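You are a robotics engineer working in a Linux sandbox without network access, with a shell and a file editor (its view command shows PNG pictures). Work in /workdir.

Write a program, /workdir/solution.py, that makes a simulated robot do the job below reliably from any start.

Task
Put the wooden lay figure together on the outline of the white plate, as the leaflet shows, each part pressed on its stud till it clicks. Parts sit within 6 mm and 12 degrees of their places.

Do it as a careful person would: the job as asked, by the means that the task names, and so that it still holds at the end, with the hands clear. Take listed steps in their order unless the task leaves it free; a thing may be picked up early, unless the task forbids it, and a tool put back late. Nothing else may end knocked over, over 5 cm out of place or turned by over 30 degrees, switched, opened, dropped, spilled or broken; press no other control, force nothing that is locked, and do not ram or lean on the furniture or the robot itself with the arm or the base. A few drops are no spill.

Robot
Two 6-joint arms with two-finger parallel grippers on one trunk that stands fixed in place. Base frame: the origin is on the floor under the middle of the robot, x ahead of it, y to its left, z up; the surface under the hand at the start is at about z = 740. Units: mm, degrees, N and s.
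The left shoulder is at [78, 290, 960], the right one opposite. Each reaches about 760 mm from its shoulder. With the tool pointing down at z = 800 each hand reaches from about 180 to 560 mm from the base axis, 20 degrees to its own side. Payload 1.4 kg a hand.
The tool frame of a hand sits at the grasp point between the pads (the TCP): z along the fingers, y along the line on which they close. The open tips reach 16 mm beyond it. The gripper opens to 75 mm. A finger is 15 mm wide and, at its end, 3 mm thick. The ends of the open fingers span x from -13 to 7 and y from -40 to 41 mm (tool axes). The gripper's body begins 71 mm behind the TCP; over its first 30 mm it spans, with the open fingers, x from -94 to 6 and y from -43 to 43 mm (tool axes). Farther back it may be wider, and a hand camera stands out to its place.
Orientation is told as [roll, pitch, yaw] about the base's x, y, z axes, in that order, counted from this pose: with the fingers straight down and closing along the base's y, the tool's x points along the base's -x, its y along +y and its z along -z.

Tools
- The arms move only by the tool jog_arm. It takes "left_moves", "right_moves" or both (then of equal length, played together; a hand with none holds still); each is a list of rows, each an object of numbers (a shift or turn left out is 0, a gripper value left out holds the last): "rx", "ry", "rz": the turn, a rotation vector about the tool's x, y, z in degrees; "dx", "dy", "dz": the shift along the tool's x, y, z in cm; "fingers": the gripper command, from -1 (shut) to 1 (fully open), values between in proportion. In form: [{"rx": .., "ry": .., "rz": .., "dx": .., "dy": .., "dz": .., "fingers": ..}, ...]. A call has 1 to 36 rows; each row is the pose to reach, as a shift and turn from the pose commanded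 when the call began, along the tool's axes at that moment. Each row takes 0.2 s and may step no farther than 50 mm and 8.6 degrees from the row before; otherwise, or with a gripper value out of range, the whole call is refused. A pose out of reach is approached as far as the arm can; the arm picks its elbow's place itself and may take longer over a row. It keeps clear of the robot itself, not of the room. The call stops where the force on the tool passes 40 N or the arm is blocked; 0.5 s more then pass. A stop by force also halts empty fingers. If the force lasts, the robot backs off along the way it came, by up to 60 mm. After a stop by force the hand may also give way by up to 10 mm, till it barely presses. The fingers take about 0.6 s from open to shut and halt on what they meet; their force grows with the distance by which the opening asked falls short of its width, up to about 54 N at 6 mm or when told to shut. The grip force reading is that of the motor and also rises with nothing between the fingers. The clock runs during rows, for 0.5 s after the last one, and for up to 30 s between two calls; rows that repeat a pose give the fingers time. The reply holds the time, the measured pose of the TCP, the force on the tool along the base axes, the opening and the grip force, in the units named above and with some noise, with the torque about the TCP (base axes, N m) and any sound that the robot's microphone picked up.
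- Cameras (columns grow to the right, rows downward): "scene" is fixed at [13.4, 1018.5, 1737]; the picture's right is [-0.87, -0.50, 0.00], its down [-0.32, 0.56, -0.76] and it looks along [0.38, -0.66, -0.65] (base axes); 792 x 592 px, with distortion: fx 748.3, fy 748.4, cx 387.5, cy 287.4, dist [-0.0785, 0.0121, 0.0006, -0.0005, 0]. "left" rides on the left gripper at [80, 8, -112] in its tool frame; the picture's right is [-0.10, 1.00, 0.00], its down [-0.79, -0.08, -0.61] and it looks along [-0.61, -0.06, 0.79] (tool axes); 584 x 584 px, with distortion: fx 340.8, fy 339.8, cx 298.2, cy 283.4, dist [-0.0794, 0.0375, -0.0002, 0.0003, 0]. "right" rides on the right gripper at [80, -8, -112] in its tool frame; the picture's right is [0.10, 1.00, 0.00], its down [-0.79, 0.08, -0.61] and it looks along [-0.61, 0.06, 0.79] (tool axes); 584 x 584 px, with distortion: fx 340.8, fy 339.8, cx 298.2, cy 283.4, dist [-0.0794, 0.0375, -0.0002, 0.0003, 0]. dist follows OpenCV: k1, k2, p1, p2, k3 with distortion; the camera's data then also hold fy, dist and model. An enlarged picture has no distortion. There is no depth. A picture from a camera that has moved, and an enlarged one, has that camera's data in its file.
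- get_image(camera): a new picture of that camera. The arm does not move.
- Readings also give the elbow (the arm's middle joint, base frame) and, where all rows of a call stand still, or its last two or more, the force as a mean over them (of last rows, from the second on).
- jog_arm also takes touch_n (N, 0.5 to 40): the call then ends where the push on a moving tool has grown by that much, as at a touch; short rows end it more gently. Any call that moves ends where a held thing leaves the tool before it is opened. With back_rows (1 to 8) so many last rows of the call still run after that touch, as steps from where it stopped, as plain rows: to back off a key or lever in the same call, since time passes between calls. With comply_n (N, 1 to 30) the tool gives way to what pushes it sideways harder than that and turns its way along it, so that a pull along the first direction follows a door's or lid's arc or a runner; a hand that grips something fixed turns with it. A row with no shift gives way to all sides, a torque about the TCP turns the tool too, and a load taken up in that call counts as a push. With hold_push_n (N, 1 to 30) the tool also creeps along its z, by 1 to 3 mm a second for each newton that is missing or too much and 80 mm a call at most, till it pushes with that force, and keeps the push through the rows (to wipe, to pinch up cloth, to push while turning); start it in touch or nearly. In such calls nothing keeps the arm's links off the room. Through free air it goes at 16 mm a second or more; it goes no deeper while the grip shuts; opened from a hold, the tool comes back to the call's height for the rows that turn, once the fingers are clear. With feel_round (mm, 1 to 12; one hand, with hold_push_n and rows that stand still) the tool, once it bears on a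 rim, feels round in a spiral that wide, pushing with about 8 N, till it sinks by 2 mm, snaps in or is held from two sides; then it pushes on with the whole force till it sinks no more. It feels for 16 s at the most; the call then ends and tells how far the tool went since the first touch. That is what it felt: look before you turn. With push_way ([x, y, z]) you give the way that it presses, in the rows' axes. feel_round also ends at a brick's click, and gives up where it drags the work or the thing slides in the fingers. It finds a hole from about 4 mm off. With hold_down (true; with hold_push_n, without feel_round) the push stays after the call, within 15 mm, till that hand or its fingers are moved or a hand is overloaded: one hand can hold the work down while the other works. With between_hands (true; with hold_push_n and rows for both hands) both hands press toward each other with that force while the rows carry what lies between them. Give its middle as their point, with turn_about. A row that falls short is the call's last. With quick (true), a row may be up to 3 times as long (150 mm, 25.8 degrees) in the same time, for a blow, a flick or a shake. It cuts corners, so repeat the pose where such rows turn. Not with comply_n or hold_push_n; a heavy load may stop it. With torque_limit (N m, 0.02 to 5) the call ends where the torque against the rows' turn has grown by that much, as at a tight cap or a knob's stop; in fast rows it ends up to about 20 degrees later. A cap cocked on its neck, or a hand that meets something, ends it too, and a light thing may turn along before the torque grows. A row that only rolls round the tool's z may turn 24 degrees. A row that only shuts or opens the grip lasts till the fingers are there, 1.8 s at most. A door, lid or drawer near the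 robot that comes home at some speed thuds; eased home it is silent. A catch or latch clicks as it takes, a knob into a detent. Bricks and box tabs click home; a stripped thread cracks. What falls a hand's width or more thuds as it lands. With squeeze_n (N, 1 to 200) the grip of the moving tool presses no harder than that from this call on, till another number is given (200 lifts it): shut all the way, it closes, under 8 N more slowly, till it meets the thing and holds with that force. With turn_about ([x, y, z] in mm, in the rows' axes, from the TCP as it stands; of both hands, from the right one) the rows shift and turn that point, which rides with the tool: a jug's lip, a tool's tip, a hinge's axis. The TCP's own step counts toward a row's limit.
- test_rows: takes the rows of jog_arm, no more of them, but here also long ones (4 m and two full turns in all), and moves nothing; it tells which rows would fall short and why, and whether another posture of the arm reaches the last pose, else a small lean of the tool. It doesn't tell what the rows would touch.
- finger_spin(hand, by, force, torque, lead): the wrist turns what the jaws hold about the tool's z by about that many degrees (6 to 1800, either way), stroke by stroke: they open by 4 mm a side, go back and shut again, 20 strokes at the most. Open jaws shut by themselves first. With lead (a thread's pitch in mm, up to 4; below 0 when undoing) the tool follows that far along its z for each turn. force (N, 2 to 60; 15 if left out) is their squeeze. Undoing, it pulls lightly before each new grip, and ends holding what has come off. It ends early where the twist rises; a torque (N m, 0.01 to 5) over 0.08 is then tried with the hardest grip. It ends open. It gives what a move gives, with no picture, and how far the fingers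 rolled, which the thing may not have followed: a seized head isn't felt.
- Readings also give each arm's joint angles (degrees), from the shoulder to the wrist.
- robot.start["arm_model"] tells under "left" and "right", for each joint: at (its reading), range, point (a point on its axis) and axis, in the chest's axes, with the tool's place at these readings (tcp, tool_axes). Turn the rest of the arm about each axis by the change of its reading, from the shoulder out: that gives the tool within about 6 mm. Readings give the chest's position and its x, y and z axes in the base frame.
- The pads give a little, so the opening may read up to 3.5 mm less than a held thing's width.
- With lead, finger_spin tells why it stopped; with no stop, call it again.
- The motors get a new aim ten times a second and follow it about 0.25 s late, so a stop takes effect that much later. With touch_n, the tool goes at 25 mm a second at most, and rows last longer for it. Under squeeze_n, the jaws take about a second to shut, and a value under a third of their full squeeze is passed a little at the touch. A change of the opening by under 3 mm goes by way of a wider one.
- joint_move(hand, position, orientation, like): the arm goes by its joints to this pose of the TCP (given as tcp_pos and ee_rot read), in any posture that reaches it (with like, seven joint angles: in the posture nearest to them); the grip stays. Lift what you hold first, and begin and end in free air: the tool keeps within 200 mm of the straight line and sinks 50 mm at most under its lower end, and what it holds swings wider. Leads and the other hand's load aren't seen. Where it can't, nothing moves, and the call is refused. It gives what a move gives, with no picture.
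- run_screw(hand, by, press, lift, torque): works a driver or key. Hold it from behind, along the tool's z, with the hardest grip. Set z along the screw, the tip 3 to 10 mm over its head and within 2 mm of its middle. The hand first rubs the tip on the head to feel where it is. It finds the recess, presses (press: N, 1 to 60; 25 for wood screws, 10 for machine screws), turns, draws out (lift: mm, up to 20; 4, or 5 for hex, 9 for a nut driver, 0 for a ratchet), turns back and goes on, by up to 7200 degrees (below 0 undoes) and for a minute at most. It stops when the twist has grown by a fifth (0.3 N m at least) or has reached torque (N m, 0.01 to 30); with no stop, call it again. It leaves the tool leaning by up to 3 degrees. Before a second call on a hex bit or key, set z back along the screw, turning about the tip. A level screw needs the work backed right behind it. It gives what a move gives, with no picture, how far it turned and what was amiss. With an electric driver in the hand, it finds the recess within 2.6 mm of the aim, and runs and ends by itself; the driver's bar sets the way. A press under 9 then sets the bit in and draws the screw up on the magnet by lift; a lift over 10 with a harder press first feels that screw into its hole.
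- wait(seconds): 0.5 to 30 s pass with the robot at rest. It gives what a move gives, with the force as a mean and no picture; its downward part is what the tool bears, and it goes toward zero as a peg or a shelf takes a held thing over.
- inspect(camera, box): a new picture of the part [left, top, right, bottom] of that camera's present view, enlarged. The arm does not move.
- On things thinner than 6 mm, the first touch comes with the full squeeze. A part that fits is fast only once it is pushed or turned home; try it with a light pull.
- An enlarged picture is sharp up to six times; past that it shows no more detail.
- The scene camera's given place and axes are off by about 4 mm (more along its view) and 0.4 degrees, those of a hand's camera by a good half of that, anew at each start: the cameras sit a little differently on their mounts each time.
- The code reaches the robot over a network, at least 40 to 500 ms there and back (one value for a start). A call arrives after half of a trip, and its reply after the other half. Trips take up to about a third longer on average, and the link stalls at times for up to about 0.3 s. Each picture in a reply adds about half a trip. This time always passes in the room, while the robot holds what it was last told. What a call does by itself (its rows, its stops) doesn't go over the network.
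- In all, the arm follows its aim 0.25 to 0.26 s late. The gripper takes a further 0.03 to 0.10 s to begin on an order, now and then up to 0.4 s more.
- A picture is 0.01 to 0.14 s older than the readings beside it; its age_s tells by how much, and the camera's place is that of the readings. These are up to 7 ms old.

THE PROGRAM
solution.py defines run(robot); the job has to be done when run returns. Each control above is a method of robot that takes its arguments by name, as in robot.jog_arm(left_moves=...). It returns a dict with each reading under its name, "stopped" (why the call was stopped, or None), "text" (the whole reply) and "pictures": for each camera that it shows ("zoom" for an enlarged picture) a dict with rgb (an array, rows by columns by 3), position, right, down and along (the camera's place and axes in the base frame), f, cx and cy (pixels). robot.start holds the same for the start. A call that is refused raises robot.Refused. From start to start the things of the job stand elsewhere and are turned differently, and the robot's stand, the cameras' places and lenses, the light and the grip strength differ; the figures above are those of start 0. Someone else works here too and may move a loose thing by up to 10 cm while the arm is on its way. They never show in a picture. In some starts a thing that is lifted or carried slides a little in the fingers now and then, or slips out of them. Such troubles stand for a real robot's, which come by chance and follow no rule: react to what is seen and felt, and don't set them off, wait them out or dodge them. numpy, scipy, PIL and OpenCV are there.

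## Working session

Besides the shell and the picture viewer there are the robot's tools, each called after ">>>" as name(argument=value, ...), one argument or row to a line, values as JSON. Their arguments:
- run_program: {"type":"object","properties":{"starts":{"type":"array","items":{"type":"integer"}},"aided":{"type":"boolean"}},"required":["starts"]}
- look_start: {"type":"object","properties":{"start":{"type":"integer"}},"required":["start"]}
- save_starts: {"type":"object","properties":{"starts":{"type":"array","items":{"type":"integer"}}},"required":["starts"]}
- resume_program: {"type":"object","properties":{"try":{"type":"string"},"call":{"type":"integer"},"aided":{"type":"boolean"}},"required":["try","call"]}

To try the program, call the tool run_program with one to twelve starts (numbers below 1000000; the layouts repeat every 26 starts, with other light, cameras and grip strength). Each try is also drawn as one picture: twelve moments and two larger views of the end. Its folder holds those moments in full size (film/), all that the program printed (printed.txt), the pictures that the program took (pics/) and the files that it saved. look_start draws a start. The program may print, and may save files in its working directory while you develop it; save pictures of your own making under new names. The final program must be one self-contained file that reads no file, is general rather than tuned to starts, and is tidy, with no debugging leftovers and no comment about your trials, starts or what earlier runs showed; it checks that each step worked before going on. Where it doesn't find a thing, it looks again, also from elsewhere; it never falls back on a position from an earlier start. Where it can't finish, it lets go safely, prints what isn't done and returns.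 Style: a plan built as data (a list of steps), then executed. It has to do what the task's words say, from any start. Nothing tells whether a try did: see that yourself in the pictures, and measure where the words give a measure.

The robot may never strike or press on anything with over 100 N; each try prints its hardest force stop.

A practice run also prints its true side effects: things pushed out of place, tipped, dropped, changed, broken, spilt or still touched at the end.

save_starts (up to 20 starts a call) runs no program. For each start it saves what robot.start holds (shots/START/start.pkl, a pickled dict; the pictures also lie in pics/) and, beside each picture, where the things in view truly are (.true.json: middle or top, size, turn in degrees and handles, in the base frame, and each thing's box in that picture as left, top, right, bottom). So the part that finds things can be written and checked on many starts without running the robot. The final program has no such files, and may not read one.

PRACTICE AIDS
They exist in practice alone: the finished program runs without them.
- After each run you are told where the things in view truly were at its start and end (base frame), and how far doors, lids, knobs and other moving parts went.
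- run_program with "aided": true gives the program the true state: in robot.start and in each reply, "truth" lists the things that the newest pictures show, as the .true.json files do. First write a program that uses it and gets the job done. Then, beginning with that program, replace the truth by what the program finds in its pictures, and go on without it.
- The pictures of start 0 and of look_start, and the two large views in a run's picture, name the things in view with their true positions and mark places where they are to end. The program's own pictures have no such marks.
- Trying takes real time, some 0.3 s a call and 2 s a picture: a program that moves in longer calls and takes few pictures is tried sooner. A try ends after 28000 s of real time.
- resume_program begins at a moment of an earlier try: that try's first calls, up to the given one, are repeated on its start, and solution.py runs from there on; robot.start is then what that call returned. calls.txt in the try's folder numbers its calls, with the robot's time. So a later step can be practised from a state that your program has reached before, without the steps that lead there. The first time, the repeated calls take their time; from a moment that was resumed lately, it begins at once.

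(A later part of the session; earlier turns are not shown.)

```bash
cd /workdir; cat src/j_hands.py src/k_job.py | head -c 29000
```

```text
# ------------------------------------------------------------------------------------------ handling the parts

HOVER = 36.  # over a grasp, from where the part is looked at once more


class Hands(World):
    """Takes parts up, passes them from hand to hand and puts them down."""

    def __init__(self, robot):
        super().__init__(robot)
        self.misses = []  # names and tool poses, in the part's frame, of grasps that came to nothing
        self.pushes = []  # names, points and ways of the slides so far

    def seat_of(self, name):
        """The part's place in the plate's frame: its eye on the stud as that stands, its far end on the outline."""
        part = PARTS[name]
        if part.parent not in self.placed:
            return part.seat
        eye = apply(self.placed[part.parent] @ inv(PARTS[part.parent].seat), part.seat[:3, 3])
        way = apply(part.seat, part.length * X) - eye
        return level_pose(*eye[:2], 0, np.degrees(np.arctan2(way[1], way[0])))

    def seat_costs(self, name, grasps, later=None):
        """For each arm, the cost of seating the part with each grasp; later is the plate's pose by then."""
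        plate, relief = self.plate, None
        if later is not None:
            before = list(PARTS.values())[:list(PARTS).index(name)]
            plate, relief = later, relief_of(self.bench, later, [(part, later @ part.seat) for part in before])
        relief = relief or self.relief(name)
        return [grasps.rate_seat(arm, plate @ self.seat_of(name), relief)[0] for arm in self.arms]

    def grasp_costs(self, name, grasps, T):
        """For each arm, the cost of each grasp on the part as it lies, and the opening to come with."""
        relief = self.relief(name)
        costs, openings = np.swapaxes([grasps.rate(arm, T, relief) for arm in self.arms], 0, 1)
        shy = sum(12 * (np.abs(grasps.T - G)[:, :3].max(1) < [.4, .4, .4, 6]).all(1) for n, G in self.misses if n == name)
        approachable = [arm.slack(shifted(T @ grasps.T, HOVER * upwards(T))) > 0 for arm in self.arms]
        return np.where(approachable, costs + grasps.cost + shy, np.inf), openings

    def put_down_plan(self, name, first, later=None, strays=()):
        """The best spot to put a part on with one of the first grasps, with a view to seating it from there."""
        part, relief = PARTS[name], self.relief(name)
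        grasps = grasps_of(part)
        second = shortlist(self.arms, grasps, [grasps.cost + c for c in self.seat_costs(name, grasps, later)])
        poses, costs = free_spots(part, self.bench, self.plate, self.things(name), later)
        for stray in strays:
            costs = costs + 50 * (norm(apply(poses, part.middle) - stray, axis=1) < part.radius + 50)
        plan = best_spot((poses, costs), relief, first, second)
        if plan[1] is None:
            cost, *rest = best_spot((poses, costs + np.abs(poses[:, 1, 3]) / 40), relief, first, None)
            plan = cost + 100, *rest
        return plan

    def pick_plan(self, name, later=None):
        """The arm, the grasp and the opening to take a part up with, and whether to seat it with that grasp."""
        part, T = PARTS[name], self.loose[name]
        upright, grasps = tilt(T) < OVERTURNED, grasps_for(part, T)
        costs, openings = self.grasp_costs(name, grasps, T)
        if not np.isfinite(costs).any():
            raise Setback(f"there is no way to grasp the {name}")
        onward = np.full(costs.shape, np.inf)
        if not upright:
            untried = costs.copy()
            for _ in range(8):
                a, k = np.unravel_index(untried.argmin(), costs.shape)
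                if untried[a, k] + 4 < (costs + onward).min():
                    onward[a, k] = min(meeting(part, self.arms[a], grasps.T[k], grasps.width[k], self.arms[1 - a])[0], 50)
                untried[a, (np.abs(grasps.T - grasps.T[k])[:, :3].max(1) < [.3, .3, .3, 14]).all(1)] = np.inf
        elif later is None:
            onward[:] = self.seat_costs(name, grasps)
        a, k = np.unravel_index((costs + onward).argmin(), costs.shape)
        direct = costs[a, k] + onward[a, k]
        if upright and direct > REGRASP_COST + 4:
            cost, _, chosen = self.put_down_plan(name, shortlist(self.arms, grasps, costs), later)
            if cost + REGRASP_COST < direct:
                a = self.arms.index(chosen[0])
                k = np.argsort(costs[a])[chosen[1]]
                return self.arms[a], grasps[k], openings[a, k], False
            if not np.isfinite(direct):
                raise Setback(f"there is nowhere to put the {name}")
        return self.arms[a], grasps[k], openings[a, k], upright

    def slide_plan(self, name):
        """For a part that is awkward to grasp: the arm and its pose, the part's point and the way to push it along."""
        part, T = PARTS[name], self.loose[name]
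        least, best = self.grasp_costs(name, grasps_for(part, T), T)[0].min(), None
        if least < AWKWARD:
            return None
        around, relief, top = self.relief(name), self.relief(), apply(T, part.corners)[:, 2].max()
        for (cost, at, way), arm in product(slides_for(part, T, self.arms, self.bench, self.plate, around), self.arms):
            cost += sum(5 for n, other_at, other_way in self.pushes if n == name and norm(other_at - at) + 20 * norm(
                unit(other_way) - unit(way)) < 11)
            if cost < least:
                effort, tool = pusher(arm, apply(T, at), top, way, around, relief)
                if cost + effort / 2 < least:
                    least, best = cost + effort / 2, (arm, tool, at, way)
        return best

    def slide(self, name, arm, tool, at, way):
        """Rakes a part along the table with the shut fingers, and finds it again."""
        part, T = PARTS[name], self.loose[name]
        self.travel(arm, shifted(tool, 30 * Z), 0)
        seen = self.refit(arm.look_at(apply(T, part.corners), 40), name, T, 15)
        if seen is None:
            self.search(name, apply(T, part.middle))
            if gap(self.loose[name], T)[0] > 10:
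                return
        else:
            tool = shifted(tool, apply(seen, at) - apply(T, at))
        self.pushes.append((name, at, way))
        for height in (16, 8, 0, 0):
            arm.line(shifted(tool, height * Z), pace=6)
        for share in (.3, .6, 1):
            arm.line(shifted(tool, share * way), pace=4)
        arm.nudge(40 * Z - 8 * unit(way), pace=10)
        self.misses = [miss for miss in self.misses if miss[0] != name]
        self.search(name, apply(pushed(part, T, at, way)[-1], part.middle))

    def close_on(self, arm, name, T, grasp, opening):
        """Comes down on a part that has just been seen at the pose T and shuts the fingers on it."""
        target, up = T @ grasp.T, upwards(T)
        arm.line(shifted(target, 24 * up), shifted(target, 20 * up), pace=8)
        arm.settle(shifted(target, 20 * up), np.clip((opening - grasp.width) / 8, .7, 1.6), FINGER_TIP * Z, 3)
        for _ in range(2):
            miss = apply(target, FINGER_TIP * Z) - apply(arm.tool, FINGER_TIP * Z)
            if norm(miss) < 1.5 or not arm.nudge(miss * (1 if norm(miss) > 10 else .7), pace=6):
                break
        short = (arm.tool[:3, 3] - target[:3, 3]) @ up
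        if short < 3.5:
            arm.grip(0)
            if max(grasp.width - 7, 1.5) < arm.width < grasp.width + 5:
                return
            arm.grip(opening)
        self.misses.append((name, grasp.T))
        arm.nudge(35 * up)
        raise Setback(f"the grasp on the {name} missed")

    def pick(self, name, later=None):
        """Takes a part up, the right way up, and tells whether the grasp was chosen for seating it."""
        part = PARTS[name]
        for _ in range(6):
            if name not in self.loose:
                self.search(name, self.plate[:3, 3])
            if plan := self.slide_plan(name):
                self.slide(name, *plan)
                continue
            arm, grasp, opening, direct = self.pick_plan(name, later)
            T = self.loose[name]
            self.misses.append((name, grasp.T))  # stays if the arm doesn't get there
            self.travel(arm, shifted(T @ grasp.T, HOVER * upwards(T)), opening)
            self.misses.pop()
            seen = self.refit(arm.look_at(apply(T, part.corners), 30), name, T, 10)
            if seen is None:
                self.search(name, apply(T, part.middle))
                if gap(self.loose[name], T)[0] < 10:
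                    self.misses.append((name, grasp.T))
                continue
            self.loose[name] = seen
            if gap(seen @ grasp.T, T @ grasp.T)[0] < 7 and gap(seen, T)[1] < 8:
                break
        else:
            raise Setback(f"the {name} doesn't show clearly")
        self.close_on(arm, name, seen, grasp, opening)
        tool = inv(self.loose.pop(name)) @ arm.tool
        aside = (apply(grasp.T, FINGER_TIP * Z) - apply(tool, FINGER_TIP * Z)) @ tool[:3, 1]  # the fingers centre the part
        self.load = Load(part, shifted(tool, aside * tool[:3, 1]), arm.width, grasp.seat_cost)
        arm.nudge(32 * Z, pace=12)
        if not self.look_at_load(arm)[1]:
            self.misses.append((name, grasp.T))
            arm.nudge(-30 * Z, pace=12)
            self.let_go(arm, opening, seen)
            raise Setback(f"the {name} doesn't show in the hand")
        if tilt(seen) >= OVERTURNED:
            self.hand_over(arm)
        return direct

    def look_at_load(self, arm, also=(), margin=30):
        """Makes sure that the load is still there; gives a view of it and of further points, and whether it shows."""
        part = self.load.part
        if arm.width < max(self.load.width - 6, 1.5):
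            self.load = None
            self.search(part.name, np.array([*arm.tool[:2, 3], BOARD_TOP]))
            raise Setback(f"the {part.name} slipped out of the fingers")
        view = arm.look_at(np.vstack([apply(self.load.at(arm), part.corners), *also]), margin)
        return view, self.refit_load(arm, view)

    def carry(self, arm, T, height):
        """Brings the load over the pose T and gives a view from there."""
        try:
            self.travel(arm, shifted(T @ self.load.tool, height * Z))
        finally:
            view, _ = self.look_at_load(arm, [apply(T, self.load.part.corners)] * bool(height), 50)
        return view

    def hand_over(self, giver):
        """Passes the load to the other hand, which takes it from its upper side."""
        part, taker = self.load.part, self.arms[giver is self.arms[0]]
        cost, T, grasp = meeting(part, giver, self.load.tool, giver.width + 2, taker)
        if not np.isfinite(cost):
            raise Setback(f"the {part.name} can't be passed to the other hand")
        self.carry(giver, T, 0)
        T, empty = self.load.at(giver), taker
        opening, self.busy = grasp.width + 2 * GAPS[1], taker
        try:
            self.travel(taker, apart(taker, T @ grasp.T), opening)
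            for back, reach in ((45, 70), (26, 30)):
                taker.line(T @ grasp.T @ pose(p=-back * Z), pace=20)
                view = taker.look_at(apply(T, part.corners), 40)
                fit = view.search([(part, HERE)], T, (3, 3, 3, 8, 8, 8), reach, .6,
                                  others=[(gripper_shape(round(giver.width)), T @ self.load.tool)])
                T = fit.T if fit.share > .4 else T
            if fit.share <= .4:
                raise Setback(f"the {part.name} doesn't show to the other hand")
            for back in (24, 0):
                taker.line(T @ grasp.T @ pose(p=-back * Z), pace=6)
                taker.nudge(.7 * (apply(T @ grasp.T, (FINGER_TIP - back) * Z) - apply(taker.tool, FINGER_TIP * Z)))
            taker.grip(0)
            if not max(grasp.width - 7, 1.5) < taker.width < grasp.width + 5:
                raise Setback(f"the other hand missed the {part.name}")
            self.load, empty = Load(part, inv(T) @ taker.tool, taker.width, grasp.seat_cost), giver
        finally:
            empty.grip(empty.width + 2 * GAPS[1])
            empty.line(empty.tool @ pose(p=-45 * Z), apart(empty, empty.tool), pace=15)
            self.park(empty)
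            self.busy = taker if empty is giver else giver
        self.look_at_load(taker)

    def let_go(self, arm, opening, T):
        """Opens, backs off and notes that the part lies about at T."""
        self.loose[self.load.part.name], self.load = T, None
        arm.grip(opening)
        arm.nudge(38 * Z, pace=12)

    def put_down(self, later=None):
        """Lays the load flat on a free spot from which it can be taken up for seating."""
        arm, part, strays = self.busy, self.load.part, []
        for _ in range(3):
            held = Grasps.held(self.load, (0, 1.5, 3, 5, 7))
            _, spot, chosen = self.put_down_plan(part.name, [(arm, held, held.cost)], later, strays)
            if spot is None:
                return self.unload()
            outline = apply(spot, part.corners)[:, :2]
            found = [s for s in self.spots_in(self.carry(arm, spot, 32)) if norm(outline - s[:2], axis=1).min() < 20]
            if not found:
                break
            strays += found
        target = shifted(spot @ self.load.tool, held.cost[chosen[1]] * Z)
        arm.line(shifted(target, 10 * Z), shifted(target, -1.5 * Z), pace=8)
        T = self.load.at(arm)
        self.let_go(arm, chosen[2], level_pose(*T[:2, 3], spot[2, 3], heading(T)))
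        seen = self.refit(arm.look_at(apply(spot, part.corners), 30), part.name, self.loose[part.name], 8)
        if seen is None:
            self.search(part.name, apply(spot, part.middle))
        else:
            self.loose[part.name] = seen

    def unload(self):
        """Lays the load down in whatever attitude it has with the fingers pointing down."""
        arm, part = self.busy, self.load.part
        spots, costs = free_spots(part, self.bench, self.plate, self.things())
        points = np.vstack([gripper_points(FULL_OPENING), apply(inv(self.load.tool), part.corners)])
        tools = spots @ pose(DOWN, [*part.middle[:2], points[:, 2].max() + 2])
        costs = 3 * costs + reach_cost(arm.slack(tools) - 10) + norm(tools[:, :2, 3] - WORK_POINT[:2], axis=1) / 100
        tool = tools[(costs + np.minimum(reach_cost(arm.slack(tools @ pose(turn(180 * Z)))), 6)).argmin()]  # either way round
        self.travel(arm, shifted(tool, 30 * Z))
        arm.line(tool, pace=8)
        self.let_go(arm, self.load.width + 2 * GAPS[2], self.load.at(arm))
        self.search(part.name, tool[:3, 3])

    def free_hands(self):
        """Lays down what is still held, flat if it is held from above."""
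        if self.load and tilt(self.load.tool) > 180 - OVERTURNED - 20:
            with suppress(Setback):
                self.put_down()
        if self.load:
            self.unload()


# ---------------------------------------------------------------------------------------------------- the job

WORK_DISTANCE, LONGEST_PULL = 462., 180.  # where the plate's stud is best for the arms; what still leaves it well on the board
NEAR_ENOUGH = np.array([5., 10.])  # of a part's place and its heading, with some to spare
WEAK_JOINTS = {"waist": 1., "chest": .7, "neck": .08, "head": .06, "pelvis": .06}  # how readily they pop open under strain
PRESS_OPENING = 7.  # the fingertips then stand on an eye, to both sides of its hole
FAILED_RECKONING = ValueError, IndexError, cv2.error  # what a fit or a plan with nothing to go by ends in


def lineage(name):
    """The part, the one that it is pressed onto, and so on down to the plate."""
    return [name, *lineage(PARTS[name].parent)] if name else []


def marks(name, T):
    """The eye and the middle of a part."""
    return apply(T, [[0, 0, 0], PARTS[name].middle * [1, 1, 0]])


class Job(Hands):
    def __init__(self, robot):
        super().__init__(robot)
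        self.snaps_before = {}  # for each part, how many snaps had been heard when it was set on its stud

    def look_at_seat(self, arm, name):
        """Measures the held part against the figure; tells whether it showed, and whether the figure did."""
        view, sharp = self.look_at_load(arm, [apply(self.plate @ self.seat_of(name), ring((0, 0), 30, 8))], 40)
        return sharp, self.sight_plate(arm, view, 4)

    def seating(self, name):
        """The cost of seating the load as it is held, the roll to do it at, how far short to let go and how far to open."""
        held = Grasps.held(self.load, (2, 3, 3.5))
        costs, rolls, openings = held.rate_seat(self.busy, self.plate @ self.seat_of(name), self.relief(), .5)
        k = (costs + 2 * held.cost).argmin()
        return costs[k], rolls[k], held.cost[k], openings[k]

    def thread(self, name):
        """Slips the held part's eye over its stud, to just short of its seat; gives the opening to let go with, or None."""
        arm, part = self.busy, PARTS[name]
        rise, mouth = (STUD_TOP - EYE_BOTTOM, EYE_BOTTOM * Z) if part.parent else (PLATE_STUD_TOP, 0 * Z)

        def seat():
            return self.plate @ self.seat_of(name) @ seat_roll(roll)

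        def miss(height):
            return apply(seat(), mouth) + height * Z - apply(self.load.at(arm), mouth)

        cost, roll = self.seating(name)[:2]
        if not np.isfinite(cost):
            return None
        view = self.carry(arm, seat(), rise + 24)
        if not self.sight_plate(arm, view, 10, 1.5):
            self.find_plate_again(arm)
            view = self.carry(arm, seat(), rise + 24)
        if part.parent:
            self.refit_placed(view, part.parent, .04)
        unclear = 0
        for _ in range(4):
            cost, roll, short, opening = self.seating(name)
            if not np.isfinite(cost):
                break
            arm.line(*(shifted(seat() @ self.load.tool, (rise + above) * Z) for above in (8, 4)), pace=7)
            for k, within in enumerate((.35, .45, .5, .55, .65, .8)):
                sharp, sighted = self.look_at_seat(arm, name)
                unclear += not sharp
                target, point = shifted(seat() @ self.load.tool, (rise + 2) * Z), apply(inv(self.load.tool), mouth)
                if unclear > 2 or sharp and (sighted or k) and arm.settle(target, within, point, 0):
                    break
                arm.settle(target, .6, point, 1 if k else 2) if norm(miss(rise + 2)[:2]) > .6 else arm.settle(target, 0, point, 1)
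            if unclear > 2:
                break
            arm.nudge(miss(short)[2] * Z, pace=1.5)
            self.look_at_seat(arm, name)
            if -miss(0)[2] < rise - 2.6 and norm(miss(0)[:2]) < 2.5 or self.clicked(name):
                return opening
            arm.nudge(miss(rise + 12)[2] * Z)
        return None

    def insert(self, name):
        """Sets the held part on its stud and lets go, or else puts it down again."""
        arm, part = self.busy, PARTS[name]
        self.snaps_before[name] = self.sounds.count("snap")
        opening = self.thread(name)
        if opening is None:
            self.misses.append((name, self.load.tool))
            self.put_down()
            return self.measure_figure(lineage(part.parent)[:1])
        seat = self.plate @ self.seat_of(name)
        self.let_go(arm, opening, level_pose(*seat[:3, 3], heading(self.load.at(arm))))
        view = arm.look_at(apply(seat, part.corners), 70)
        self.sight_plate(arm, view, 4, .5)
        self.placed[name] = inv(self.plate) @ self.loose.pop(name)
        if self.refit_placed(view, name) and gap(self.placed[name], self.seat_of(name))[0] < 2.2 or self.clicked(name):
            return
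        del self.placed[name]
        self.search(name, apply(seat, part.middle))
        if (np.array(gap(self.loose[name], self.plate @ self.seat_of(name))) < [3, 20]).all():
            self.placed[name] = level_pose(*self.seat_of(name)[:3, 3], heading(inv(self.plate) @ self.loose.pop(name)))

    def move_limb(self, name, T):
        """Notes a new pose for a part of the figure; the parts that are on it go along."""
        change = T @ inv(self.placed[name])
        for other in self.placed:
            if name in lineage(other):
                self.placed[other] = change @ self.placed[other]

    def refit_placed(self, view, name, play=.5):
        """Measures where a part of the figure lies, its eye having that much play, and tells whether it shows there."""
        part, T = PARTS[name], self.plate @ self.placed[name]
        options = dict(pivot=np.zeros(3), others=self.things(name))
        fit = view.fit([(part, HERE)], T, (.3, .3, 4, play, play, .1), (12, 8, 6, 4, 3, 2, 2), **options)
        if fit.share < .6 and fit.seen > 60:
            fit = max(fit, view.search([(part, HERE)], T, (2, 2, 10, 4 * play, 4 * play, 1), 40, .6, **options), key=lambda f: f.share)
        if fit.share < .48 or fit.seen < 100:
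            return False
        T = inv(self.plate) @ fit.T
        T = level_pose(*T[:2, 3], 0, heading(T))
        if norm(apply(T, part.length * X) - apply(self.placed[name], part.length * X)) > 1.5:
            self.move_limb(name, T)
        self.placed[name] = T
        return True

    def clicked(self, name):
        return self.sounds.count("snap") > self.snaps_before[name]

    def open_joints(self):
        """How many of the figure's joints aren't fast, going by their sounds."""
        return len(self.placed) - self.sounds.count("snap") + self.sounds.count("pop")

    def press(self, name, force):
        """Presses a part down at its eye with the fingertips, till it clicks or bears that force; tells whether it is down."""
        part, relief, T = PARTS[name], self.relief(), self.plate @ self.placed[name]
        top = part.skin[norm(part.skin[:, :2], axis=1) < 3, 2].max()
        tips = np.array([T @ pinch(top * Z, yaw, lean, .3) for yaw in range(0, 360, 15) for lean in LEANS])
        cost = 12 * (1 - tips[:, 2, 2] ** 2) + ROOM_COST[relief.room(apply(shifted(tips, 2.5 * Z), gripper_points(PRESS_OPENING)))] / 2
        costs = [cost + reach_cost(arm.slack(tips) - 2) + (3 - np.einsum("nij,ij->n", tips[:, :3, :3], arm.tool[:3, :3])) / 4
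                 + 1.5 * (arm is not self.busy) for arm in self.arms]
        a, k = np.unravel_index(np.argmin(costs), np.shape(costs))
        arm, grasp = self.arms[a], inv(T) @ tips[k]
        self.travel(arm, shifted(tips[k], 22 * Z), PRESS_OPENING)
        self.sight_plate(arm, arm.look_at(apply(T, ring((0, 0), 60, 0)), 20), 6, .5)
        target = self.plate @ self.placed[name] @ grasp
        arm.line(shifted(target, 9 * Z), shifted(target, 5 * Z), pace=7)
        arm.settle(shifted(target, 5 * Z), 1, FINGER_TIP * Z, 2)
        snaps, free = self.sounds.count("snap"), arm.force[2]
        for step in (target[2, 3] - arm.tool[2, 3] - 1.5, -2, -2, -2, -2, -3, -3, -3):
            if not arm.nudge(step * Z, pace=2) or self.sounds.count("snap") > snaps or arm.force[2] - free > force:
                break
        down = abs(arm.tool[2, 3] - target[2, 3]) < 4
        arm.jog([shifted(arm.read, rise * Z) for rise in (6, 14, 26, 40, 48, 48)], FULL_OPENING, after=4)
        self.sounds += ["pop"] * -self.open_joints()  # a click too many tells of a pop that went unheard
        view = arm.look_at(apply(T, part.corners), 70)
        self.sight_plate(arm, view, 4, .5)
        self.refit_placed(view, name)
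        return down

    def fasten(self, strained=None):
        """Presses the joints that are likeliest to have popped open, till as many have clicked again.

        Once each joint has borne two presses since it was last strained, the missing clicks have gone unheard.
        """
        weakness = {name: WEAK_JOINTS.get(PARTS[name].kind, .02) for name in self.placed}
        doubts, borne = {name: weak + 1.5 * (name == strained) for name, weak in weakness.items()}, dict.fromkeys(weakness, 0)
        for _ in range(120):
            doubtful = [name for name in doubts if borne[name] < 2]
            if not doubtful:
                self.sounds += ["snap"] * self.open_joints()
            if self.open_joints() <= 0:
                return
            name, pops = max(doubtful, key=doubts.get), self.sounds.count("pop")
            borne[name] += self.press(name, 14 if borne[name] else 9)
            doubts[name] *= .15
            if self.sounds.count("pop") > pops:
                for other, weak in weakness.items():
                    doubts[other] += weak * (.2 if other == name else 1) + .5 * (other == PARTS[name].parent)
                    if weak > .5 or other in lineage(name)[:2]:
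                        borne[other] = 0
        raise Setback("a joint that popped open doesn't click again")

    def off_outline(self, name):
        """How far a part is from its place, and by what angle."""
        part, T = PARTS[name], self.placed[name]
        return np.array([norm(marks(name, T) - marks(name, part.seat), axis=1).max(), gap(T, part.seat)[1]])

    def measure_figure(self, names):
        """Looks at parts of the figure from above and gives those that don't show in their places."""
        unseen = list(names)
        for x in (20, -130, 150):
            below = [n for n in unseen if abs(apply(self.placed[n], PARTS[n].middle)[0] - x) < 85]
            if below:
                arm = self.view_from_above(apply(self.plate, x * X), 270, row=165)
                view = arm.look_at(apply(self.plate, prism([(x - 110, -105), (x + 110, 105), (x - 110, 105), (x + 110, -105)], 0, 0)), 0)
                self.sight_plate(arm, view, 8, 1, bare_first=True)
                unseen = [n for n in unseen if not (n in below and self.refit_placed(view, n))]
        return unseen

    def best_turn(self, name):
        """The joint whose turning does most to bring a part and those that go along to their places, and the angle."""
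        options = []
        for joint in lineage(name):
            limb, eye = [n for n in self.placed if joint in lineage(n)], self.placed[joint][:3, 3]
            now = np.vstack([marks(n, self.placed[n]) for n in limb]) - eye
            due = np.vstack([marks(n, PARTS[n].seat) for n in limb]) - eye
            angle = np.degrees(np.arctan2(np.cross(now, due)[:, 2].sum(), (now * due).sum()))
            options.append((norm(now - due) ** 2 - norm(now @ turn(angle * Z).T - due) ** 2, joint, angle))
        return max(options)[1:]

    def turn_joint(self, joint, angle):
        """Swings a part of the figure about its eye, with all that is on it."""
        handle = "wooden chest" if PARTS[joint].kind == "waist" and "wooden chest" in self.placed else joint
        T, grasps = self.plate @ self.placed[handle], grasps_of(PARTS[handle])
        costs, openings = self.grasp_costs(handle, grasps, T)
        lever = norm(apply(self.placed[handle], grasps.T[:, :3, 3])[:, :2] - self.placed[joint][:2, 3], axis=1)
        a, k = np.unravel_index((costs + 20 * np.isinf(grasps.seat_cost) - lever / 15).argmin(), costs.shape)
        if not np.isfinite(costs[a, k]):
            raise Setback(f"there is no way to grasp the {handle}")
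        arm = self.arms[a]
        self.travel(arm, shifted(T @ grasps.T[k], HOVER * Z), openings[a, k])
        self.sight_plate(arm, arm.look_at(apply(T, PARTS[handle].corners), 70), 6, .5)
        self.close_on(arm, handle, self.plate @ self.placed[handle], grasps[k], openings[a, k])
        eye, start, stiff = apply(self.plate, self.placed[joint][:3, 3]), arm.tool, self.open_joints() <= 0

        def swing(to):
            goal = turned_about(eye, turn(to * Z)) @ start
            for _ in range(3):
                miss = twist_between(arm.tool, goal) * [0, 0, 1, 1, 1, 0]
                if norm(miss[3:]) < .5 and abs(miss[2]) < .5 or not arm.jog(steps(arm.read, twisted(arm.read, miss), 1.5)):
                    break

        for beyond in (0, 3, 6):  # a joint that is fast springs back unless it has given way
            swing(angle + beyond * np.sign(angle))
            if not stiff or self.open_joints() > 0:
                break
        swing(angle)
        arm.grip(openings[a, k])
        arm.nudge(38 * Z, pace=12)
        self.move_limb(joint, turned_about(self.placed[joint][:3, 3], turn(angle * Z)) @ self.placed[joint])
        view = arm.look_at(apply(T, PARTS[handle].corners), 70)
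        self.sight_plate(arm, view, 4, .5)
        self.refit_placed(view, joint)

    def straighten(self, strained=None):
        """Makes all joints fast, beginning with a strained one, and turns back what has come off the outline.

        Gives the parts that don't show in their places.
        """
        for _ in range(8):
            self.fasten(strained)
            unseen = self.measure_figure(self.placed)
            name = max(self.placed, key=lambda n: (self.off_outline(n) / NEAR_ENOUGH).max())
            if (self.off_outline(name) < NEAR_ENOUGH).all() and self.open_joints() <= 0:
                return unseen
            straine
```

```bash
cd /workdir; cat src/j_hands.py src/k_job.py | tail -c +29001
```

```text
d, angle = self.best_turn(name)
            self.turn_joint(strained, angle)
        raise Setback("the figure doesn't stay on its outline")

    def find_plate_again(self, arm):
        for distance, reach in ((230, 20), (400, 110)):
            self.view_from_above(self.plate[:3, 3], distance, arm, 170)
            view = arm.look(np.array([.1, 0, .9, .8]) * arm.lens[2])
            if self.load:
                self.refit_load(arm, view)
            if self.sight_plate(arm, view, reach, reach / 3):
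                return
        raise Setback("the plate is not where it was")

    def work_place(self):
        frame = self.bench.frame
        return shifted(frame, -X * np.clip(frame[0, 3] - WORK_DISTANCE, 0, LONGEST_PULL))

    def in_the_way(self):
        later = self.work_place()
        return [name for name, T in self.loose.items() if min(
            self.bench.outside(apply(T, PARTS[name].corners), plate)[1].min() for plate in (blend(self.plate, later, .5), later)) < 10]

    # --------------------------------------------------------------------------------------------------- steps

    def look_round(self):
        self.find_plate()
        for arm in self.arms:
            self.calibrate(arm)
        self.survey()
        for name in PARTS:
            if name not in self.loose:
                with suppress(Setback):  # it may come to light when other parts have been taken away
                    self.search(name, self.plate[:3, 3])

    def clear_the_way(self):
        """Moves the parts that lie between the plate and its work place."""
        later = self.work_place()
        for _ in range(2 * len(PARTS)):
            if gap(later, self.plate)[0] < 15 or not self.in_the_way():
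                return
            self.pick(self.in_the_way()[0], later)
            self.put_down(later)

    def pull_plate(self):
        """Draws the plate towards the robot by its stud."""
        later = self.work_place()
        grasps = Grasps.at(PLATE, [((0, 0, 5), yaw, 2 * STUD_RADIUS, 0, 0) for yaw in range(0, 180, 15)])
        for _ in range(3):
            if gap(later, self.plate)[0] < 15:
                return
            relief = relief_of(self.bench, self.plate, self.things())
            costs = [grasps.cost + grasps.rate(arm, self.plate, relief)[0] + reach_cost(arm.slack(later @ grasps.T)) for arm in self.arms]
            a, k = np.unravel_index(np.argmin(costs), np.shape(costs))
            arm = self.arms[a]
            self.travel(arm, shifted(self.plate @ grasps.T[k], HOVER * Z), 25)
            if self.sight_plate(arm, arm.look_at(apply(self.plate, ring((0, 0), 70, 0)), 20), 10, 1):
                self.close_on(arm, "plate", self.plate, grasps[k], 25)
                start, way = arm.tool, later[:3, 3] - self.plate[:3, 3]
                for share in np.linspace(0, 1, int(norm(way) / 50) + 2)[1:]:
                    if not arm.line(shifted(start, share * way), pace=10):
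                        break
                self.belief.place_plate(shifted(self.plate, arm.tool[:3, 3] - start[:3, 3]), 5)
                arm.grip(25)
                arm.nudge(45 * Z)
            self.find_plate_again(arm)
        raise Setback("the plate doesn't come closer")

    def assemble(self, name):
        """Puts a part on its stud and presses it home."""
        pops = self.sounds.count("pop")
        for _ in range(8):
            if name not in self.placed:
                self.clear_seat(name)
                direct = self.pick(name)
                self.insert(name) if direct or self.seating(name)[0] < 6 else self.put_down()
            if name in self.placed and self.press_home(name):
                break
        else:
            raise Setback(f"the {name} doesn't go on its stud")
        if self.sounds.count("pop") > pops or self.open_joints() > 0 or (self.off_outline(name) > NEAR_ENOUGH).any():
            self.straighten(PARTS[name].parent)

    def clear_seat(self, name):
        """Moves the loose parts that lie where the named one is to go."""
        outline = apply(self.plate @ self.seat_of(name), PARTS[name].corners[::3])[:, None, :2]
        for other, T in list(self.loose.items()):
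            if other != name and norm(outline - apply(T, PARTS[other].corners[::3])[:, :2], axis=2).min() < 14:
                self.pick(other, self.plate)
                self.put_down(self.plate)

    def press_home(self, name):
        """Lines up a part that has been set on its stud and presses till it clicks.

        One that stays silent counts as loose again, unless it is right down: then it may have clicked unheard.
        """
        down = False
        for _ in range(2):
            angle = wrapped(heading(self.seat_of(name)) - heading(self.placed[name]))
            if not self.clicked(name) and abs(angle) > min(5, np.degrees(2.5 / PARTS[name].length)):
                self.turn_joint(name, angle)
            if not self.clicked(name):
                down = self.press(name, 16)
        if not self.clicked(name) and not (down and gap(self.placed[name], self.seat_of(name))[0] < 2.2):
            self.loose[name] = self.plate @ self.placed.pop(name)
        return name in self.placed

    def check_figure(self):
        if unseen := self.straighten():
            raise Setback(f"the {unseen[0]} doesn't show in its place")

    def push_plate_back(self):
        """Pushes the plate's near edge with the ends of the open fingers till it lies where it did."""
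        home = self.bench.frame if self.bench else self.plate
        near = -np.sign(home[0, 1])
        edge = [PLATE_CORNERS[:, 0].mean(), PLATE_CORNERS[1 + (near > 0), 1] + 3 * near, -4.3]
        pushes = np.array([pinch(edge, -90 * near, lean) for lean in (20, 30, 35, 40, 45)])
        befores = shifted(pushes, 10 * near * Y)
        for _ in range(5):
            if gap(home, self.plate)[0] < 15:
                return
            costs = [reach_cost(arm.slack(self.plate @ befores)) + reach_cost(arm.slack(home @ pushes)) + [20, 9, 5, 2, 0]
                     for arm in self.arms]  # the flatter the fingers lie, the less their tips dip under the load
            a, k = np.unravel_index(np.argmin(costs), np.shape(costs))
            arm, push, before = self.arms[a], pushes[k], befores[k]
            self.travel(arm, shifted(self.plate @ before, 40 * Z), FULL_OPENING)
            self.sight_plate(arm, arm.look(), 8, 1)
            arm.line(self.plate @ before, pace=10)
            arm.settle(self.plate @ before, 1, FINGER_TIP * Z, 3)
            start, sounds = self.plate, len(self.sounds)
            for share in np.linspace(0, 1, int(gap(start, home)[0] / 16) + 2):
                target = blend(start, home, share) @ push
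                moved = arm.line(target, pace=6)
                miss = apply(target, FINGER_TIP * Z) - apply(arm.tool, FINGER_TIP * Z)
                if not moved or norm(miss) > 11 or abs(miss[2]) > 3.3 or len(self.sounds) > sounds:
                    break  # the fingers have caught on the board, or are about to ride up on the plate
            self.belief.place_plate(arm.tool @ inv(push), 5)
            arm.line(arm.tool @ inv(push) @ before, shifted(arm.tool @ inv(push) @ before, 50 * Z))
            self.find_plate_again(arm)
        raise Setback("the plate doesn't go back")

    def secure_figure(self):
        """Mends the figure if a joint has popped open since it was checked."""
        if self.open_joints() > 0:
            self.check_figure()

    def withdraw(self):
        """Takes the hands clear of the work."""
        if self.busy:
            self.park(self.busy)

    def attempt(self, step, *arguments):
        """Carries out a step, starting afresh with empty hands after a setback; gives what stood in its way, if anything."""
        setbacks = []
        while len(setbacks) < 20 and not any(setbacks.count(s) > 5 for s in setbacks):
            try:
                self.free_hands()
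                getattr(self, step)(*arguments)
                return None
            except (Setback, self.robot.Refused, *FAILED_RECKONING) as setback:
                setbacks.append(str(setback))
        return setbacks[-1]


# A step is a method of Job and its arguments.  The closing steps are taken even where the figure can't be finished.
BUILDING = [("look_round",), ("clear_the_way",), ("pull_plate",), *(("assemble", name) for name in PARTS),
            ("check_figure",), ("push_plate_back",), ("secure_figure",)]
CLOSING = [("push_plate_back",), ("withdraw",)]


def run(robot):
    job = Job(robot)
    for k, step in enumerate(BUILDING):
        if trouble := job.attempt(*step):
            print(f"Not done, because {trouble}:", ", ".join(" ".join(left) for left in BUILDING[k:]))
            break
    for step in CLOSING:
        if trouble := job.attempt(*step):
            print(f"Not done, because {trouble}:", *step)
    print(f"{len(job.placed)} of {len(PARTS)} parts are on their studs; {max(job.open_joints(), 0)} of them didn't click.")
```

```bash
cd /workdir; cat src/h_grasp.py
```

```text
# ------------------------------------------------------------------------------------------- choosing grasps

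ROOMS = np.array([0, 1, 2, 3.5, 5, 8])  # free room round the fingers
ROOM_COST = np.array([np.inf, 6, 2.5, 1, .3, 0])
GAPS = np.array([2.5, 4.5, 8])  # between each finger and the part when the gripper is opened for it
LEANS = np.array([-38, -30, -20, -10, 0, 10, 20, 30, 38, 45, 50])  # about the closing line; above 0 the camera goes down
FAR_LEANS = np.array([46, 50, 53])  # for the utmost reach; at the last the camera all but touches the board
SEAT_ROLLS = np.array([0, -4, 4, -7, 7])  # an eye still slips over its stud when rolled this much, which adds reach
REGRASP_COST = 7.
AWKWARD = 16.  # a part whose best grasp costs more is first slid to a better place
OVERTURNED = 42.  # a part that is tilted by more is turned upright by passing it from hand to hand
MEETING_ROOM = (330, -70, 860), (450, 70, 990)  # corners of the space in which the hands meet


class Relief:
    """The heights of things, mm by mm, and how much room points have above them."""

    def __init__(self, low, high, floor):
        self.low = np.array(low)
        self.heights = np.full((np.array(high) - self.low)[::-1], floor, np.float32)

    def cells(self, points):
        columns, rows = np.moveaxis((points[..., :2] - self.low + .5).astype(int), -1, 0)
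        return rows.clip(0, self.heights.shape[0] - 1), columns.clip(0, self.heights.shape[1] - 1)

    def add_slab(self, corners):
        mask = cv2.fillConvexPoly(np.zeros(self.heights.shape, np.uint8), np.c_[self.cells(corners)[::-1]].astype(np.int32), 1)
        np.maximum(self.heights, corners[0, 2], out=self.heights, where=mask > 0)

    def add(self, shape, T):
        points = apply(T, shape.skin)
        np.maximum.at(self.heights, self.cells(points), points[:, 2].astype(np.float32))

    @cached_property
    def widened(self):
        return [cv2.dilate(self.heights, disc(room)) for room in ROOMS[1:]]

    def sunk(self, points):
        """For each set of points, how far it would have to rise to be clear."""
        return (self.heights[self.cells(points)] - points[..., 2]).max(-1)

    def room(self, points, above=1.2):
        """For each set of points, which of ROOMS is free round all of them."""
        cells = self.cells(points)
        return sum((points[..., 2] - above > heights[cells]).all(-1) for heights in self.widened)


def relief_of(bench, plate, things):
    relief = Relief(*ROOM_CORNERS, bench.backdrop)
    for T, low, high, z in ((bench.frame, bench.low, bench.high, BOARD_TOP - PLATE_TOP), (plate, *PLATE_CORNERS[::2], 0)):
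        relief.add_slab(apply(T, np.array([[*low, z], [high[0], low[1], z], [*high, z], [low[0], high[1], z]])))
    for shape, T in things:
        relief.add(shape, T)
    return relief


def pinch(at, yaw, lean, depth=4.5):
    """The tool with its lowest tip at the height of a point, and so many mm of the end of its pads centred on it."""
    R = turn(yaw * Z) @ turn(-lean * Y) @ DOWN
    edges = np.array([[FINGER[0, 1], 0, FINGER[0, 0]], [FINGER[1, 1], 0, FINGER[1, 0]], [FINGER[1, 2], 0, FINGER[1, 0]],
                      [FINGER[0, 2], 0, FINGER[0, 0]]], float)
    rim = along(edges, .5)[0] @ R.T
    end = rim[rim[:, 2] < rim[:, 2].min() + depth]
    return pose(R, np.array(at) - [*(end[:, :2].min(0) + end[:, :2].max(0)) / 2, end[:, 2].min()])


@dataclass
class Grasps:
    T: np.ndarray  # the tool in the part's frame
    width: np.ndarray
    cost: np.ndarray
    seat_cost: np.ndarray  # on top of that, for seating the part with this grasp
    room: np.ndarray  # that the part itself leaves, for each of GAPS

    def __getitem__(self, k):
        return Grasps(*(field[k] for field in vars(self).values()))

    def points(self, T, gaps=GAPS):
        """Points of the gripper for each grasp and each of the gaps, with the part at the pose T."""
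        shares = np.minimum((self.width[:, None] + 2 * gaps) / FULL_OPENING, 1)[..., None, None]
        return apply((T @ self.T)[:, None], gripper_points(0) + shares * (gripper_points(FULL_OPENING) - gripper_points(0)))

    @staticmethod
    def of(shape, rows, T=HERE, floor=0.):
        """Grasps from rows of pose, width and costs, on a shape that lies at the pose T."""
        own = Relief(T[:2, 3].astype(int) - 160, T[:2, 3].astype(int) + 160, floor)
        own.add(shape, T)
        grasps = Grasps(*map(np.array, zip(*rows)), None)
        return replace(grasps, room=own.room(grasps.points(T)))

    @staticmethod
    def held(load, shorts):
        """A grasp as it has turned out, with the part let go so much short of its place."""
        grasps = Grasps.of(load.part, [(shifted(load.tool, short * Z), load.width + 1.5, short, load.seat_cost) for short in shorts])
        grasps.room[:] = [2, 3, 3]
        return grasps

    @staticmethod
    def at(shape, sites, T=HERE, floor=0., far=False):
        """The grasps that the shape leaves room for.  A site: point, yaw, width, cost and cost for seating."""
        ways = [*product((0, 180), LEANS), *far * [*product((-10, 0, 10, 170, 180, 190), FAR_LEANS)]]
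        rows = [(inv(T) @ pinch(at, yaw + way, lean), width, cost + (lean / 30) ** 2 + (way % 180 > 0),
                 seat + (max(lean - 15, 0) / 9) ** 2) for at, yaw, width, cost, seat in sites for way, lean in ways]
        grasps = Grasps.of(shape, rows, T, floor)
        return grasps[grasps.room.max(1) > 0]

    def rate(self, arm, T, relief):
        """The cost of each grasp on the part at the pose T, and the opening to come with."""
        cost, opening = reach_cost(arm.slack(T @ self.T)), np.zeros(len(self.T))
        k = np.flatnonzero(np.isfinite(cost))
        rooms = np.minimum(relief.room(self[k].points(T)), self.room[k])
        cost[k] += ROOM_COST[rooms.max(1)]
        opening[k] = np.minimum(self.width[k] + 2 * GAPS[rooms.argmax(1)], FULL_OPENING)
        return cost, opening

    def rate_seat(self, arm, T, relief, spare=2.):
        """The cost of seating the part at the pose T with each grasp, the roll to do it at, and the opening to let go with."""
        seats = np.array([T @ seat_roll(roll) for roll in SEAT_ROLLS])
        tools = seats[:, None] @ self.T
        costs = 2 * reach_cost(np.minimum(arm.slack(tools), arm.slack(shifted(tools, 20 * Z))) - spare)
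        costs += (SEAT_ROLLS[:, None] / 2.5) ** 2
        best, cost, rooms = costs.argmin(0), costs.min(0) + self.seat_cost, np.zeros((len(self.T), 2), int)
        k = np.flatnonzero(np.isfinite(cost))
        rooms[k] = relief.room(self[k].points(seats[best[k]], GAPS[:2]))
        return cost + .7 * ROOM_COST[rooms[:, 0]], SEAT_ROLLS[best], self.width + 2 * np.where(rooms[:, 1] > 1, GAPS[1], GAPS[0])

    def rate_beside(self, held, width):
        """The cost of each grasp while the other gripper, that wide, holds the part at the pose held."""
        opening = round(width + 2 * GAPS[1])
        points = self.points(HERE)[:, 1]
        coming = np.concatenate([points, points - 15 * self.T[:, None, :3, 2]], 1)
        room = outside_gripper(apply(inv(held), coming), opening)
        for own in np.unique(self.width[room > 2].round()):
            k = np.flatnonzero((self.width.round() == own) & (room > 2))
            room[k] = np.minimum(room[k], outside_gripper(apply(inv(self.T[k]) @ held, gripper_points(opening)), own + 2 * GAPS[1]))
        return np.where(room > 2, self.cost + ROOM_COST[self.room[:, 1]] + (8 - room).clip(0), np.inf)


def seat_roll(roll):
    return turned_about(EYE_BOTTOM * Z, turn(roll * X))


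def reach_cost(slack):
    return np.where(slack > 2.5, (17 - slack).clip(0) ** 2 / 25, np.inf)


@lru_cache(maxsize=None)
def grasps_of(part, far=False):
    """Where an upright part can be held: across its body, by its eye, a lug or a stud, or lengthwise."""
    never, sites = np.inf, []
    if part.kind == "pelvis":
        sites += [((6, 0, z), 0, 54, extra, 0) for z, extra in ((3.5, 0), (7, 1))]
        sites += [((6, 0, 4), yaw, 56, 6, never) for yaw in (-18, 18)]
        sites += [((-2.5, y, 9.3), 90, 35, 5, never) for y in (-10, 0, 10)]
    else:
        xs, widths = part.plan[:8:-1].T
        slopes = np.abs(np.gradient(widths, xs))
        for k in {widths[:7].argmax(), *(i for i in (2, 4, 6) if slopes[i] < .22)}:
            width = 2 * np.interp(xs[k] + np.array([-4, 0, 4]), xs, widths).max()
            sites += [((xs[k], 0, z), 0, width, 8 * slopes[k] + extra, xs[k] / 25) for z, extra in ((3, 0), (6, 1.2), (9, 4))]
        k = widths[:7].argmax()
        sites += [((xs[k], 0, 3.5), yaw, 2 * widths[k] + 1, 6, never) for yaw in (-20, 20)]
        sites += [((0, 0, 9.4), yaw, 2 * LUG_RADIUS, 2 + abs(yaw) / 20, .5) for yaw in (-30, -15, 0, 15, 30)]
        sites += [((0, 0, 10.8), yaw, 2 * LUG_RADIUS, 7 + abs(yaw) / 20, 2) for yaw in (-20, 0, 20)]  # for beside a step
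        end = part.length + LUG_RADIUS * bool(part.studs)
        if end + LUG_RADIUS < 62 and len(part.studs) < 2:
            sites += [(((end - LUG_RADIUS) / 2, 0, 3), 90 + yaw, end + LUG_RADIUS, 3 + abs(yaw) / 4, never) for yaw in (-12, 0, 12)]
    for x, y, _ in part.studs:
        towards = np.degrees(np.arctan2(y, x - part.middle[0]))
        sites += [((x, y, 2.6), towards + yaw, 2 * LUG_RADIUS, 3 + abs(yaw) / 20, never) for yaw in (-30, 0, 30)]
        sites += [((x, y, z), towards + yaw, 2 * STUD_RADIUS, cost, never) for yaw in range(-90, 90, 30)
                  for z, cost in ((9.2, 6), (10.6, 8))[:1 + far]]
    return Grasps.at(part, sites, far=far)


def grasps_overturned(part, T, far):
    """Grasps from above on a part that lies on its side or its back: across its body, its eye or a lug, or lengthwise."""
    points, sites = apply(T, part.skin), []
    floor, first, last = points[:, 2].min(), part.plan[:, 0].min(), part.plan[:, 0].max()
    body = [[x, 0, 8.5] for x in np.linspace(first, last, 7)[2:6]]
    ends = [[x, y, 4] for x, y, _ in part.studs] + [[0, 0, 11.5]] * (part.kind != "pelvis")
    ways, tries = [way for way in T[:3, 1:3].T if abs(way[2]) < .8], []  # tries: the closing line, the place, its skew and a cost
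    for way in ways[:1] if abs(T[2, 0]) < .3 else ways:
        tries += [(way, place, 0, 0) for place in body] + [(way, place, 0, 2) for place in ends]
        tries += [(way, body[1], skew, 6) for skew in (-22, 22)]
    if abs(T[2, 0]) < .3 and len(part.studs) < 2:
        tries += [(T[:3, 0], [part.middle[0], 0, z], skew, 3 + abs(skew) / 4) for z in ([7.6] if part.studs else [9, 12])
                  for skew in (-12, 0, 12)]
    for way, place, skew, cost in tries:
        x, y, z = apply(T, place)
        yaw, top = np.degrees(np.arctan2(way[1], way[0])) - 90, points[norm(points[:, :2] - [x, y], axis=1) < 6, 2].max()
        frame = level_pose(x, y, max(floor + 3.5, z - 6, top - 18), yaw)
        local = apply(inv(frame), points)
        across = local[(np.abs(local[:, 0]) < 7) & (local[:, 2] > 0), 1]
        if np.ptp(across) < 64:
            sites.append((apply(frame, Y * (across.min() + across.max()) / 2), yaw + skew, np.ptp(across), cost, np.inf))
    return Grasps.at(part, sites, T, floor, far)


def beyond_easy_reach(part, T):
    return max(norm(np.abs(apply(T, part.middle)[:2]) - [60, 300]) - 580, 0)


def grasps_for(part, T):
    far = bool(beyond_easy_reach(part, T) > 50)
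    return grasps_of(part, far) if tilt(T) < OVERTURNED else grasps_overturned(part, T, far)


def upwards(T):
    """The way from which a part at this pose is approached."""
    return T[:3, 2] if tilt(T) < OVERTURNED else Z


def pushed(part, T, at, way):
    """The poses that a part passes through while a point of it is pushed along the way."""
    poses = [T]
    for _ in range(5):
        point = apply(poses[-1], at)
        lever = point - apply(poses[-1], part.middle)
        angle = np.degrees(np.cross(lever, way / 5)[2] / (lever @ lever + part.radius ** 2 / 3))
        poses.append(shifted(turned_about(point, turn(angle * Z)) @ poses[-1], way / 5))
    return np.array(poses[1:])


def slides_for(part, T, arms, bench, plate, around):
    """Pushes that would make a part easier to grasp: their costs, the part's point to push and the way.

    around is the relief without the part.  A part goes up a step only where it rests on its edge already.
    """
    grasps, corners, found = grasps_for(part, T), apply(T, part.corners), []
    levels = bench.level(corners, plate)
    on_edge = ((levels > levels.min()) & (np.abs(bench.outside(corners, plate)).min(0) > 2) & (corners[:, 2] > levels - 4)).any()
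    ways = np.multiply.outer([20, 35, 70], turn(np.outer(np.arange(0, 360, 30), Z)) @ X).reshape(-1, 3)
    for aside, way in product((0, -.5, .5), ways):
        at = part.middle + aside * part.radius * X
        poses = pushed(part, T, at, way)
        on_way, end = apply(poses, part.corners[::2]), poses[-1]
        climbs, flat = (bench.level(on_way, plate) - on_way[..., 2]).max() > 5, bench.flat_under(on_way[-1], plate, 3)
        if apply(inv(bench.frame), on_way[-1])[:, 1].min() < bench.low[1] + 10 or climbs and not on_edge:
            continue
        if flat and tilt(T) < OVERTURNED:
            end = level_pose(*end[:3, 3], heading(end))
        end = bench.rested(part, end, plate)
        ends = [turned_about(apply(end, part.middle), turn(angle * Z)) @ end for angle in (-25, 0, 25)]
        cost = np.mean([min(25, *((grasps.cost + grasps.rate(arm, P, around)[0]).min() for arm in arms)) for P in ends])
        distance = beyond_easy_reach(part, end)
        if cost < 20 or distance < beyond_easy_reach(part, T) - 8:
            blocked = (around.heights[around.cells(on_way)] - np.maximum(bench.level(on_way, plate), on_way[..., 2])).max() > 5
            found.append((cost + distance / 10 + norm(way) / 30 + 3 * abs(aside) + 2 * climbs + 12 * blocked + 6 * ~flat, at, way))
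    return sorted(found, key=lambda f: f[0])


def pusher(arm, point, top, way, around, relief):
    """The cost and the pose from which the shut fingers best push a point of a part, which is that high, along the way."""
    bearing = np.degrees(np.arctan2(point[1] - 300 * SIDE[arm.hand], point[0] - 60))
    veer, lean, spin, behind = (a.reshape(-1, 1) for a in np.meshgrid(
        [-30, -15, 0, 15, 30], [0, 20, 35, 45, 50, 55], [-108, -90, -45, 0, 45, 90, 108], np.arange(6, 60, 3)))
    R = turn((bearing + veer) * Z) @ turn(-lean * Y) @ turn(spin * Z) @ DOWN
    tools = pose(R, point - behind * unit(way) - R @ (FINGER_TIP * Z))
    k = np.flatnonzero(arm.slack(tools) > 0)
    tools, points = tools[k], apply(tools[k], gripper_points(0))
    others = np.max([around.sunk(points + share * way) for share in np.linspace(0, 1, 7)], axis=0) + 4
    rise = np.maximum(relief.sunk(points) + 1, others)[:, None] * Z
    meets = relief.sunk(points + rise[:, None] + 10 * unit(way)) > 2
    hook = np.minimum(top - apply(tools, FINGER_TIP * Z)[:, 2] - rise[:, 2], 10)
    slack = np.min([arm.slack(shifted(tools, rise + by)) for by in (0 * Z, 30 * Z, way)], axis=0)
    costs = reach_cost(slack) + 1.5 * (10 - hook) + (lean / 30 + np.abs(spin) / 90 + np.abs(veer) / 30 + behind / 40)[k, 0]
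    options = zip(np.where(meets & (hook > 2), costs, np.inf), shifted(tools, rise))
    return min(options, key=lambda option: option[0], default=(np.inf, None))


def apart(arm, tool):
    """Where a hand comes from to meet the other one."""
    return shifted(tool @ pose(p=-70 * Z), 60 * SIDE[arm.hand] * Y)


def meeting(part, giver, held, width, taker):
    """How a part that is held so can best be passed on: the cost, the part's pose and the taker's grasp."""
    def cost_for(arm, tools):
        wrist = SIDE[arm.hand] * apply(tools, [-HAND_OFFSET, 0, -HAND_LENGTH])[:, 1]
        costs, k = np.full(len(tools), np.inf), np.flatnonzero(wrist > 70)
        low = apply(tools[k], gripper_points(FULL_OPENING)[::3])[..., 2].min(1)
        slack = np.minimum(arm.slack(tools[k]), arm.slack(apart(arm, tools[k])))
        costs[k] = np.where(low > PLATE_TOP + 45, reach_cost(.7 * slack) + (170 - wrist[k]).clip(0) / 40, np.inf)
        return costs

    turns = Rotation.random(6000, random_state=0).as_matrix()
    poses = pose(turns, np.random.default_rng(0).uniform(*MEETING_ROOM, (len(turns), 3)) - turns @ part.middle)
    giving = cost_for(giver, poses @ held)
    poses, giving = poses[np.isfinite(giving)], giving[np.isfinite(giving)]
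    grasps = grasps_of(part)
    beside = grasps.rate_beside(held, width)
    best = np.argsort(beside)[:80]
    costs = giving + np.array([cost_for(taker, poses @ grasps.T[k]) + beside[k] for k in best])
    k, i = np.unravel_index(costs.argmin(), costs.shape)
    return costs[k, i], poses[i], grasps[best[k]]


def free_spots(part, bench, plate, things, keep_free=None):
    """Poses in which the part could lie flat and clear of the rest, and a cost for each.

    With keep_free, a later pose of the plate, they are off the plate and off its way there.
    """
    taken = Relief(*ROOM_CORNERS, 0)
    for shape, T in [(PLATE, plate)] + things:
        taken.add(shape, T)
    for share in np.linspace(0, 1, 4) if keep_free is not None else ():
        taken.add_slab(apply(blend(plate, keep_free, share), np.c_[PLATE_CORNERS, np.zeros(4)]))
    distance = cv2.distanceTransform((taken.heights == 0).astype(np.uint8), cv2.DIST_L2, 3)
    middles = bench.grid(np.arange(bench.low[0] - 110, bench.high[0] + 110, 21.), np.arange(bench.low[1] + 15, bench.high[1] - 10, 17.),
                         PLATE_TOP).reshape(-1, 3)
    middles = middles[distance[taken.cells(middles)] > 20]
    turns = turn(np.outer(np.arange(0, 360, 22.5), Z))
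    poses = pose(turns, middles[:, None] - turns @ (part.middle * [1, 1, 0])).reshape(-1, 4, 4)
    flat = part.corners[:, :2]
    rim = apply(poses, along(np.c_[flat[ConvexHull(flat).vertices[::4]]] @ np.eye(2, 3), 12)[0])
    room = distance[taken.cells(rim)].min(1)
    good = (room > 13) & bench.flat_under(rim, plate, 7) & (apply(inv(bench.frame), rim)[..., 1].min(1) > bench.low[1] + 5)
    poses[:, 2, 3] = bench.level(rim[:, 0], plate)
    return poses[good], (32 - room[good]).clip(0) / 8


def best_spot(spots, relief, first, second):
    """The cheapest spot to put a part on with one of the first grasps, for taking it up with one of the second.

    Each of the two is a list of arm, grasps and their costs.  Gives the total cost, the spot, and the first
    grasp as its arm, index and opening.
    """
    poses, bound = spots[0], spots[1].copy()
    for choices in (first, second) if second else (first,):
        bound += np.min([(costs + reach_cost(arm.slack(poses[:, None] @ grasps.T))).min(1) for arm, grasps, costs in choices], axis=0)
    best = np.inf, None, None
    for k in np.argsort(bound)[:120]:
        if bound[k] >= best[0] - .3:
            break
        total, chosen = spots[1][k], []
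        for choices in (first, second) if second else (first,):
            rated = [(arm, costs, *grasps.rate(arm, poses[k], relief)) for arm, grasps, costs in choices]
            arm, costs, extra, opening = min(rated, key=lambda r: (r[1] + r[2]).min())
            i = (costs + extra).argmin()
            total += costs[i] + extra[i]
            chosen.append((arm, i, opening[i]))
        if total < best[0]:
            best = total, poses[k], chosen[0]
    return best


def shortlist(arms, grasps, costs, most=36):
    """For each arm that has any, its cheapest grasps with their costs."""
    picks = [np.argsort(c)[:min(most, np.isfinite(c).sum())] for c in costs]
    return [(arm, grasps[k], c[k]) for arm, c, k in zip(arms, costs, picks) if len(k)]
```

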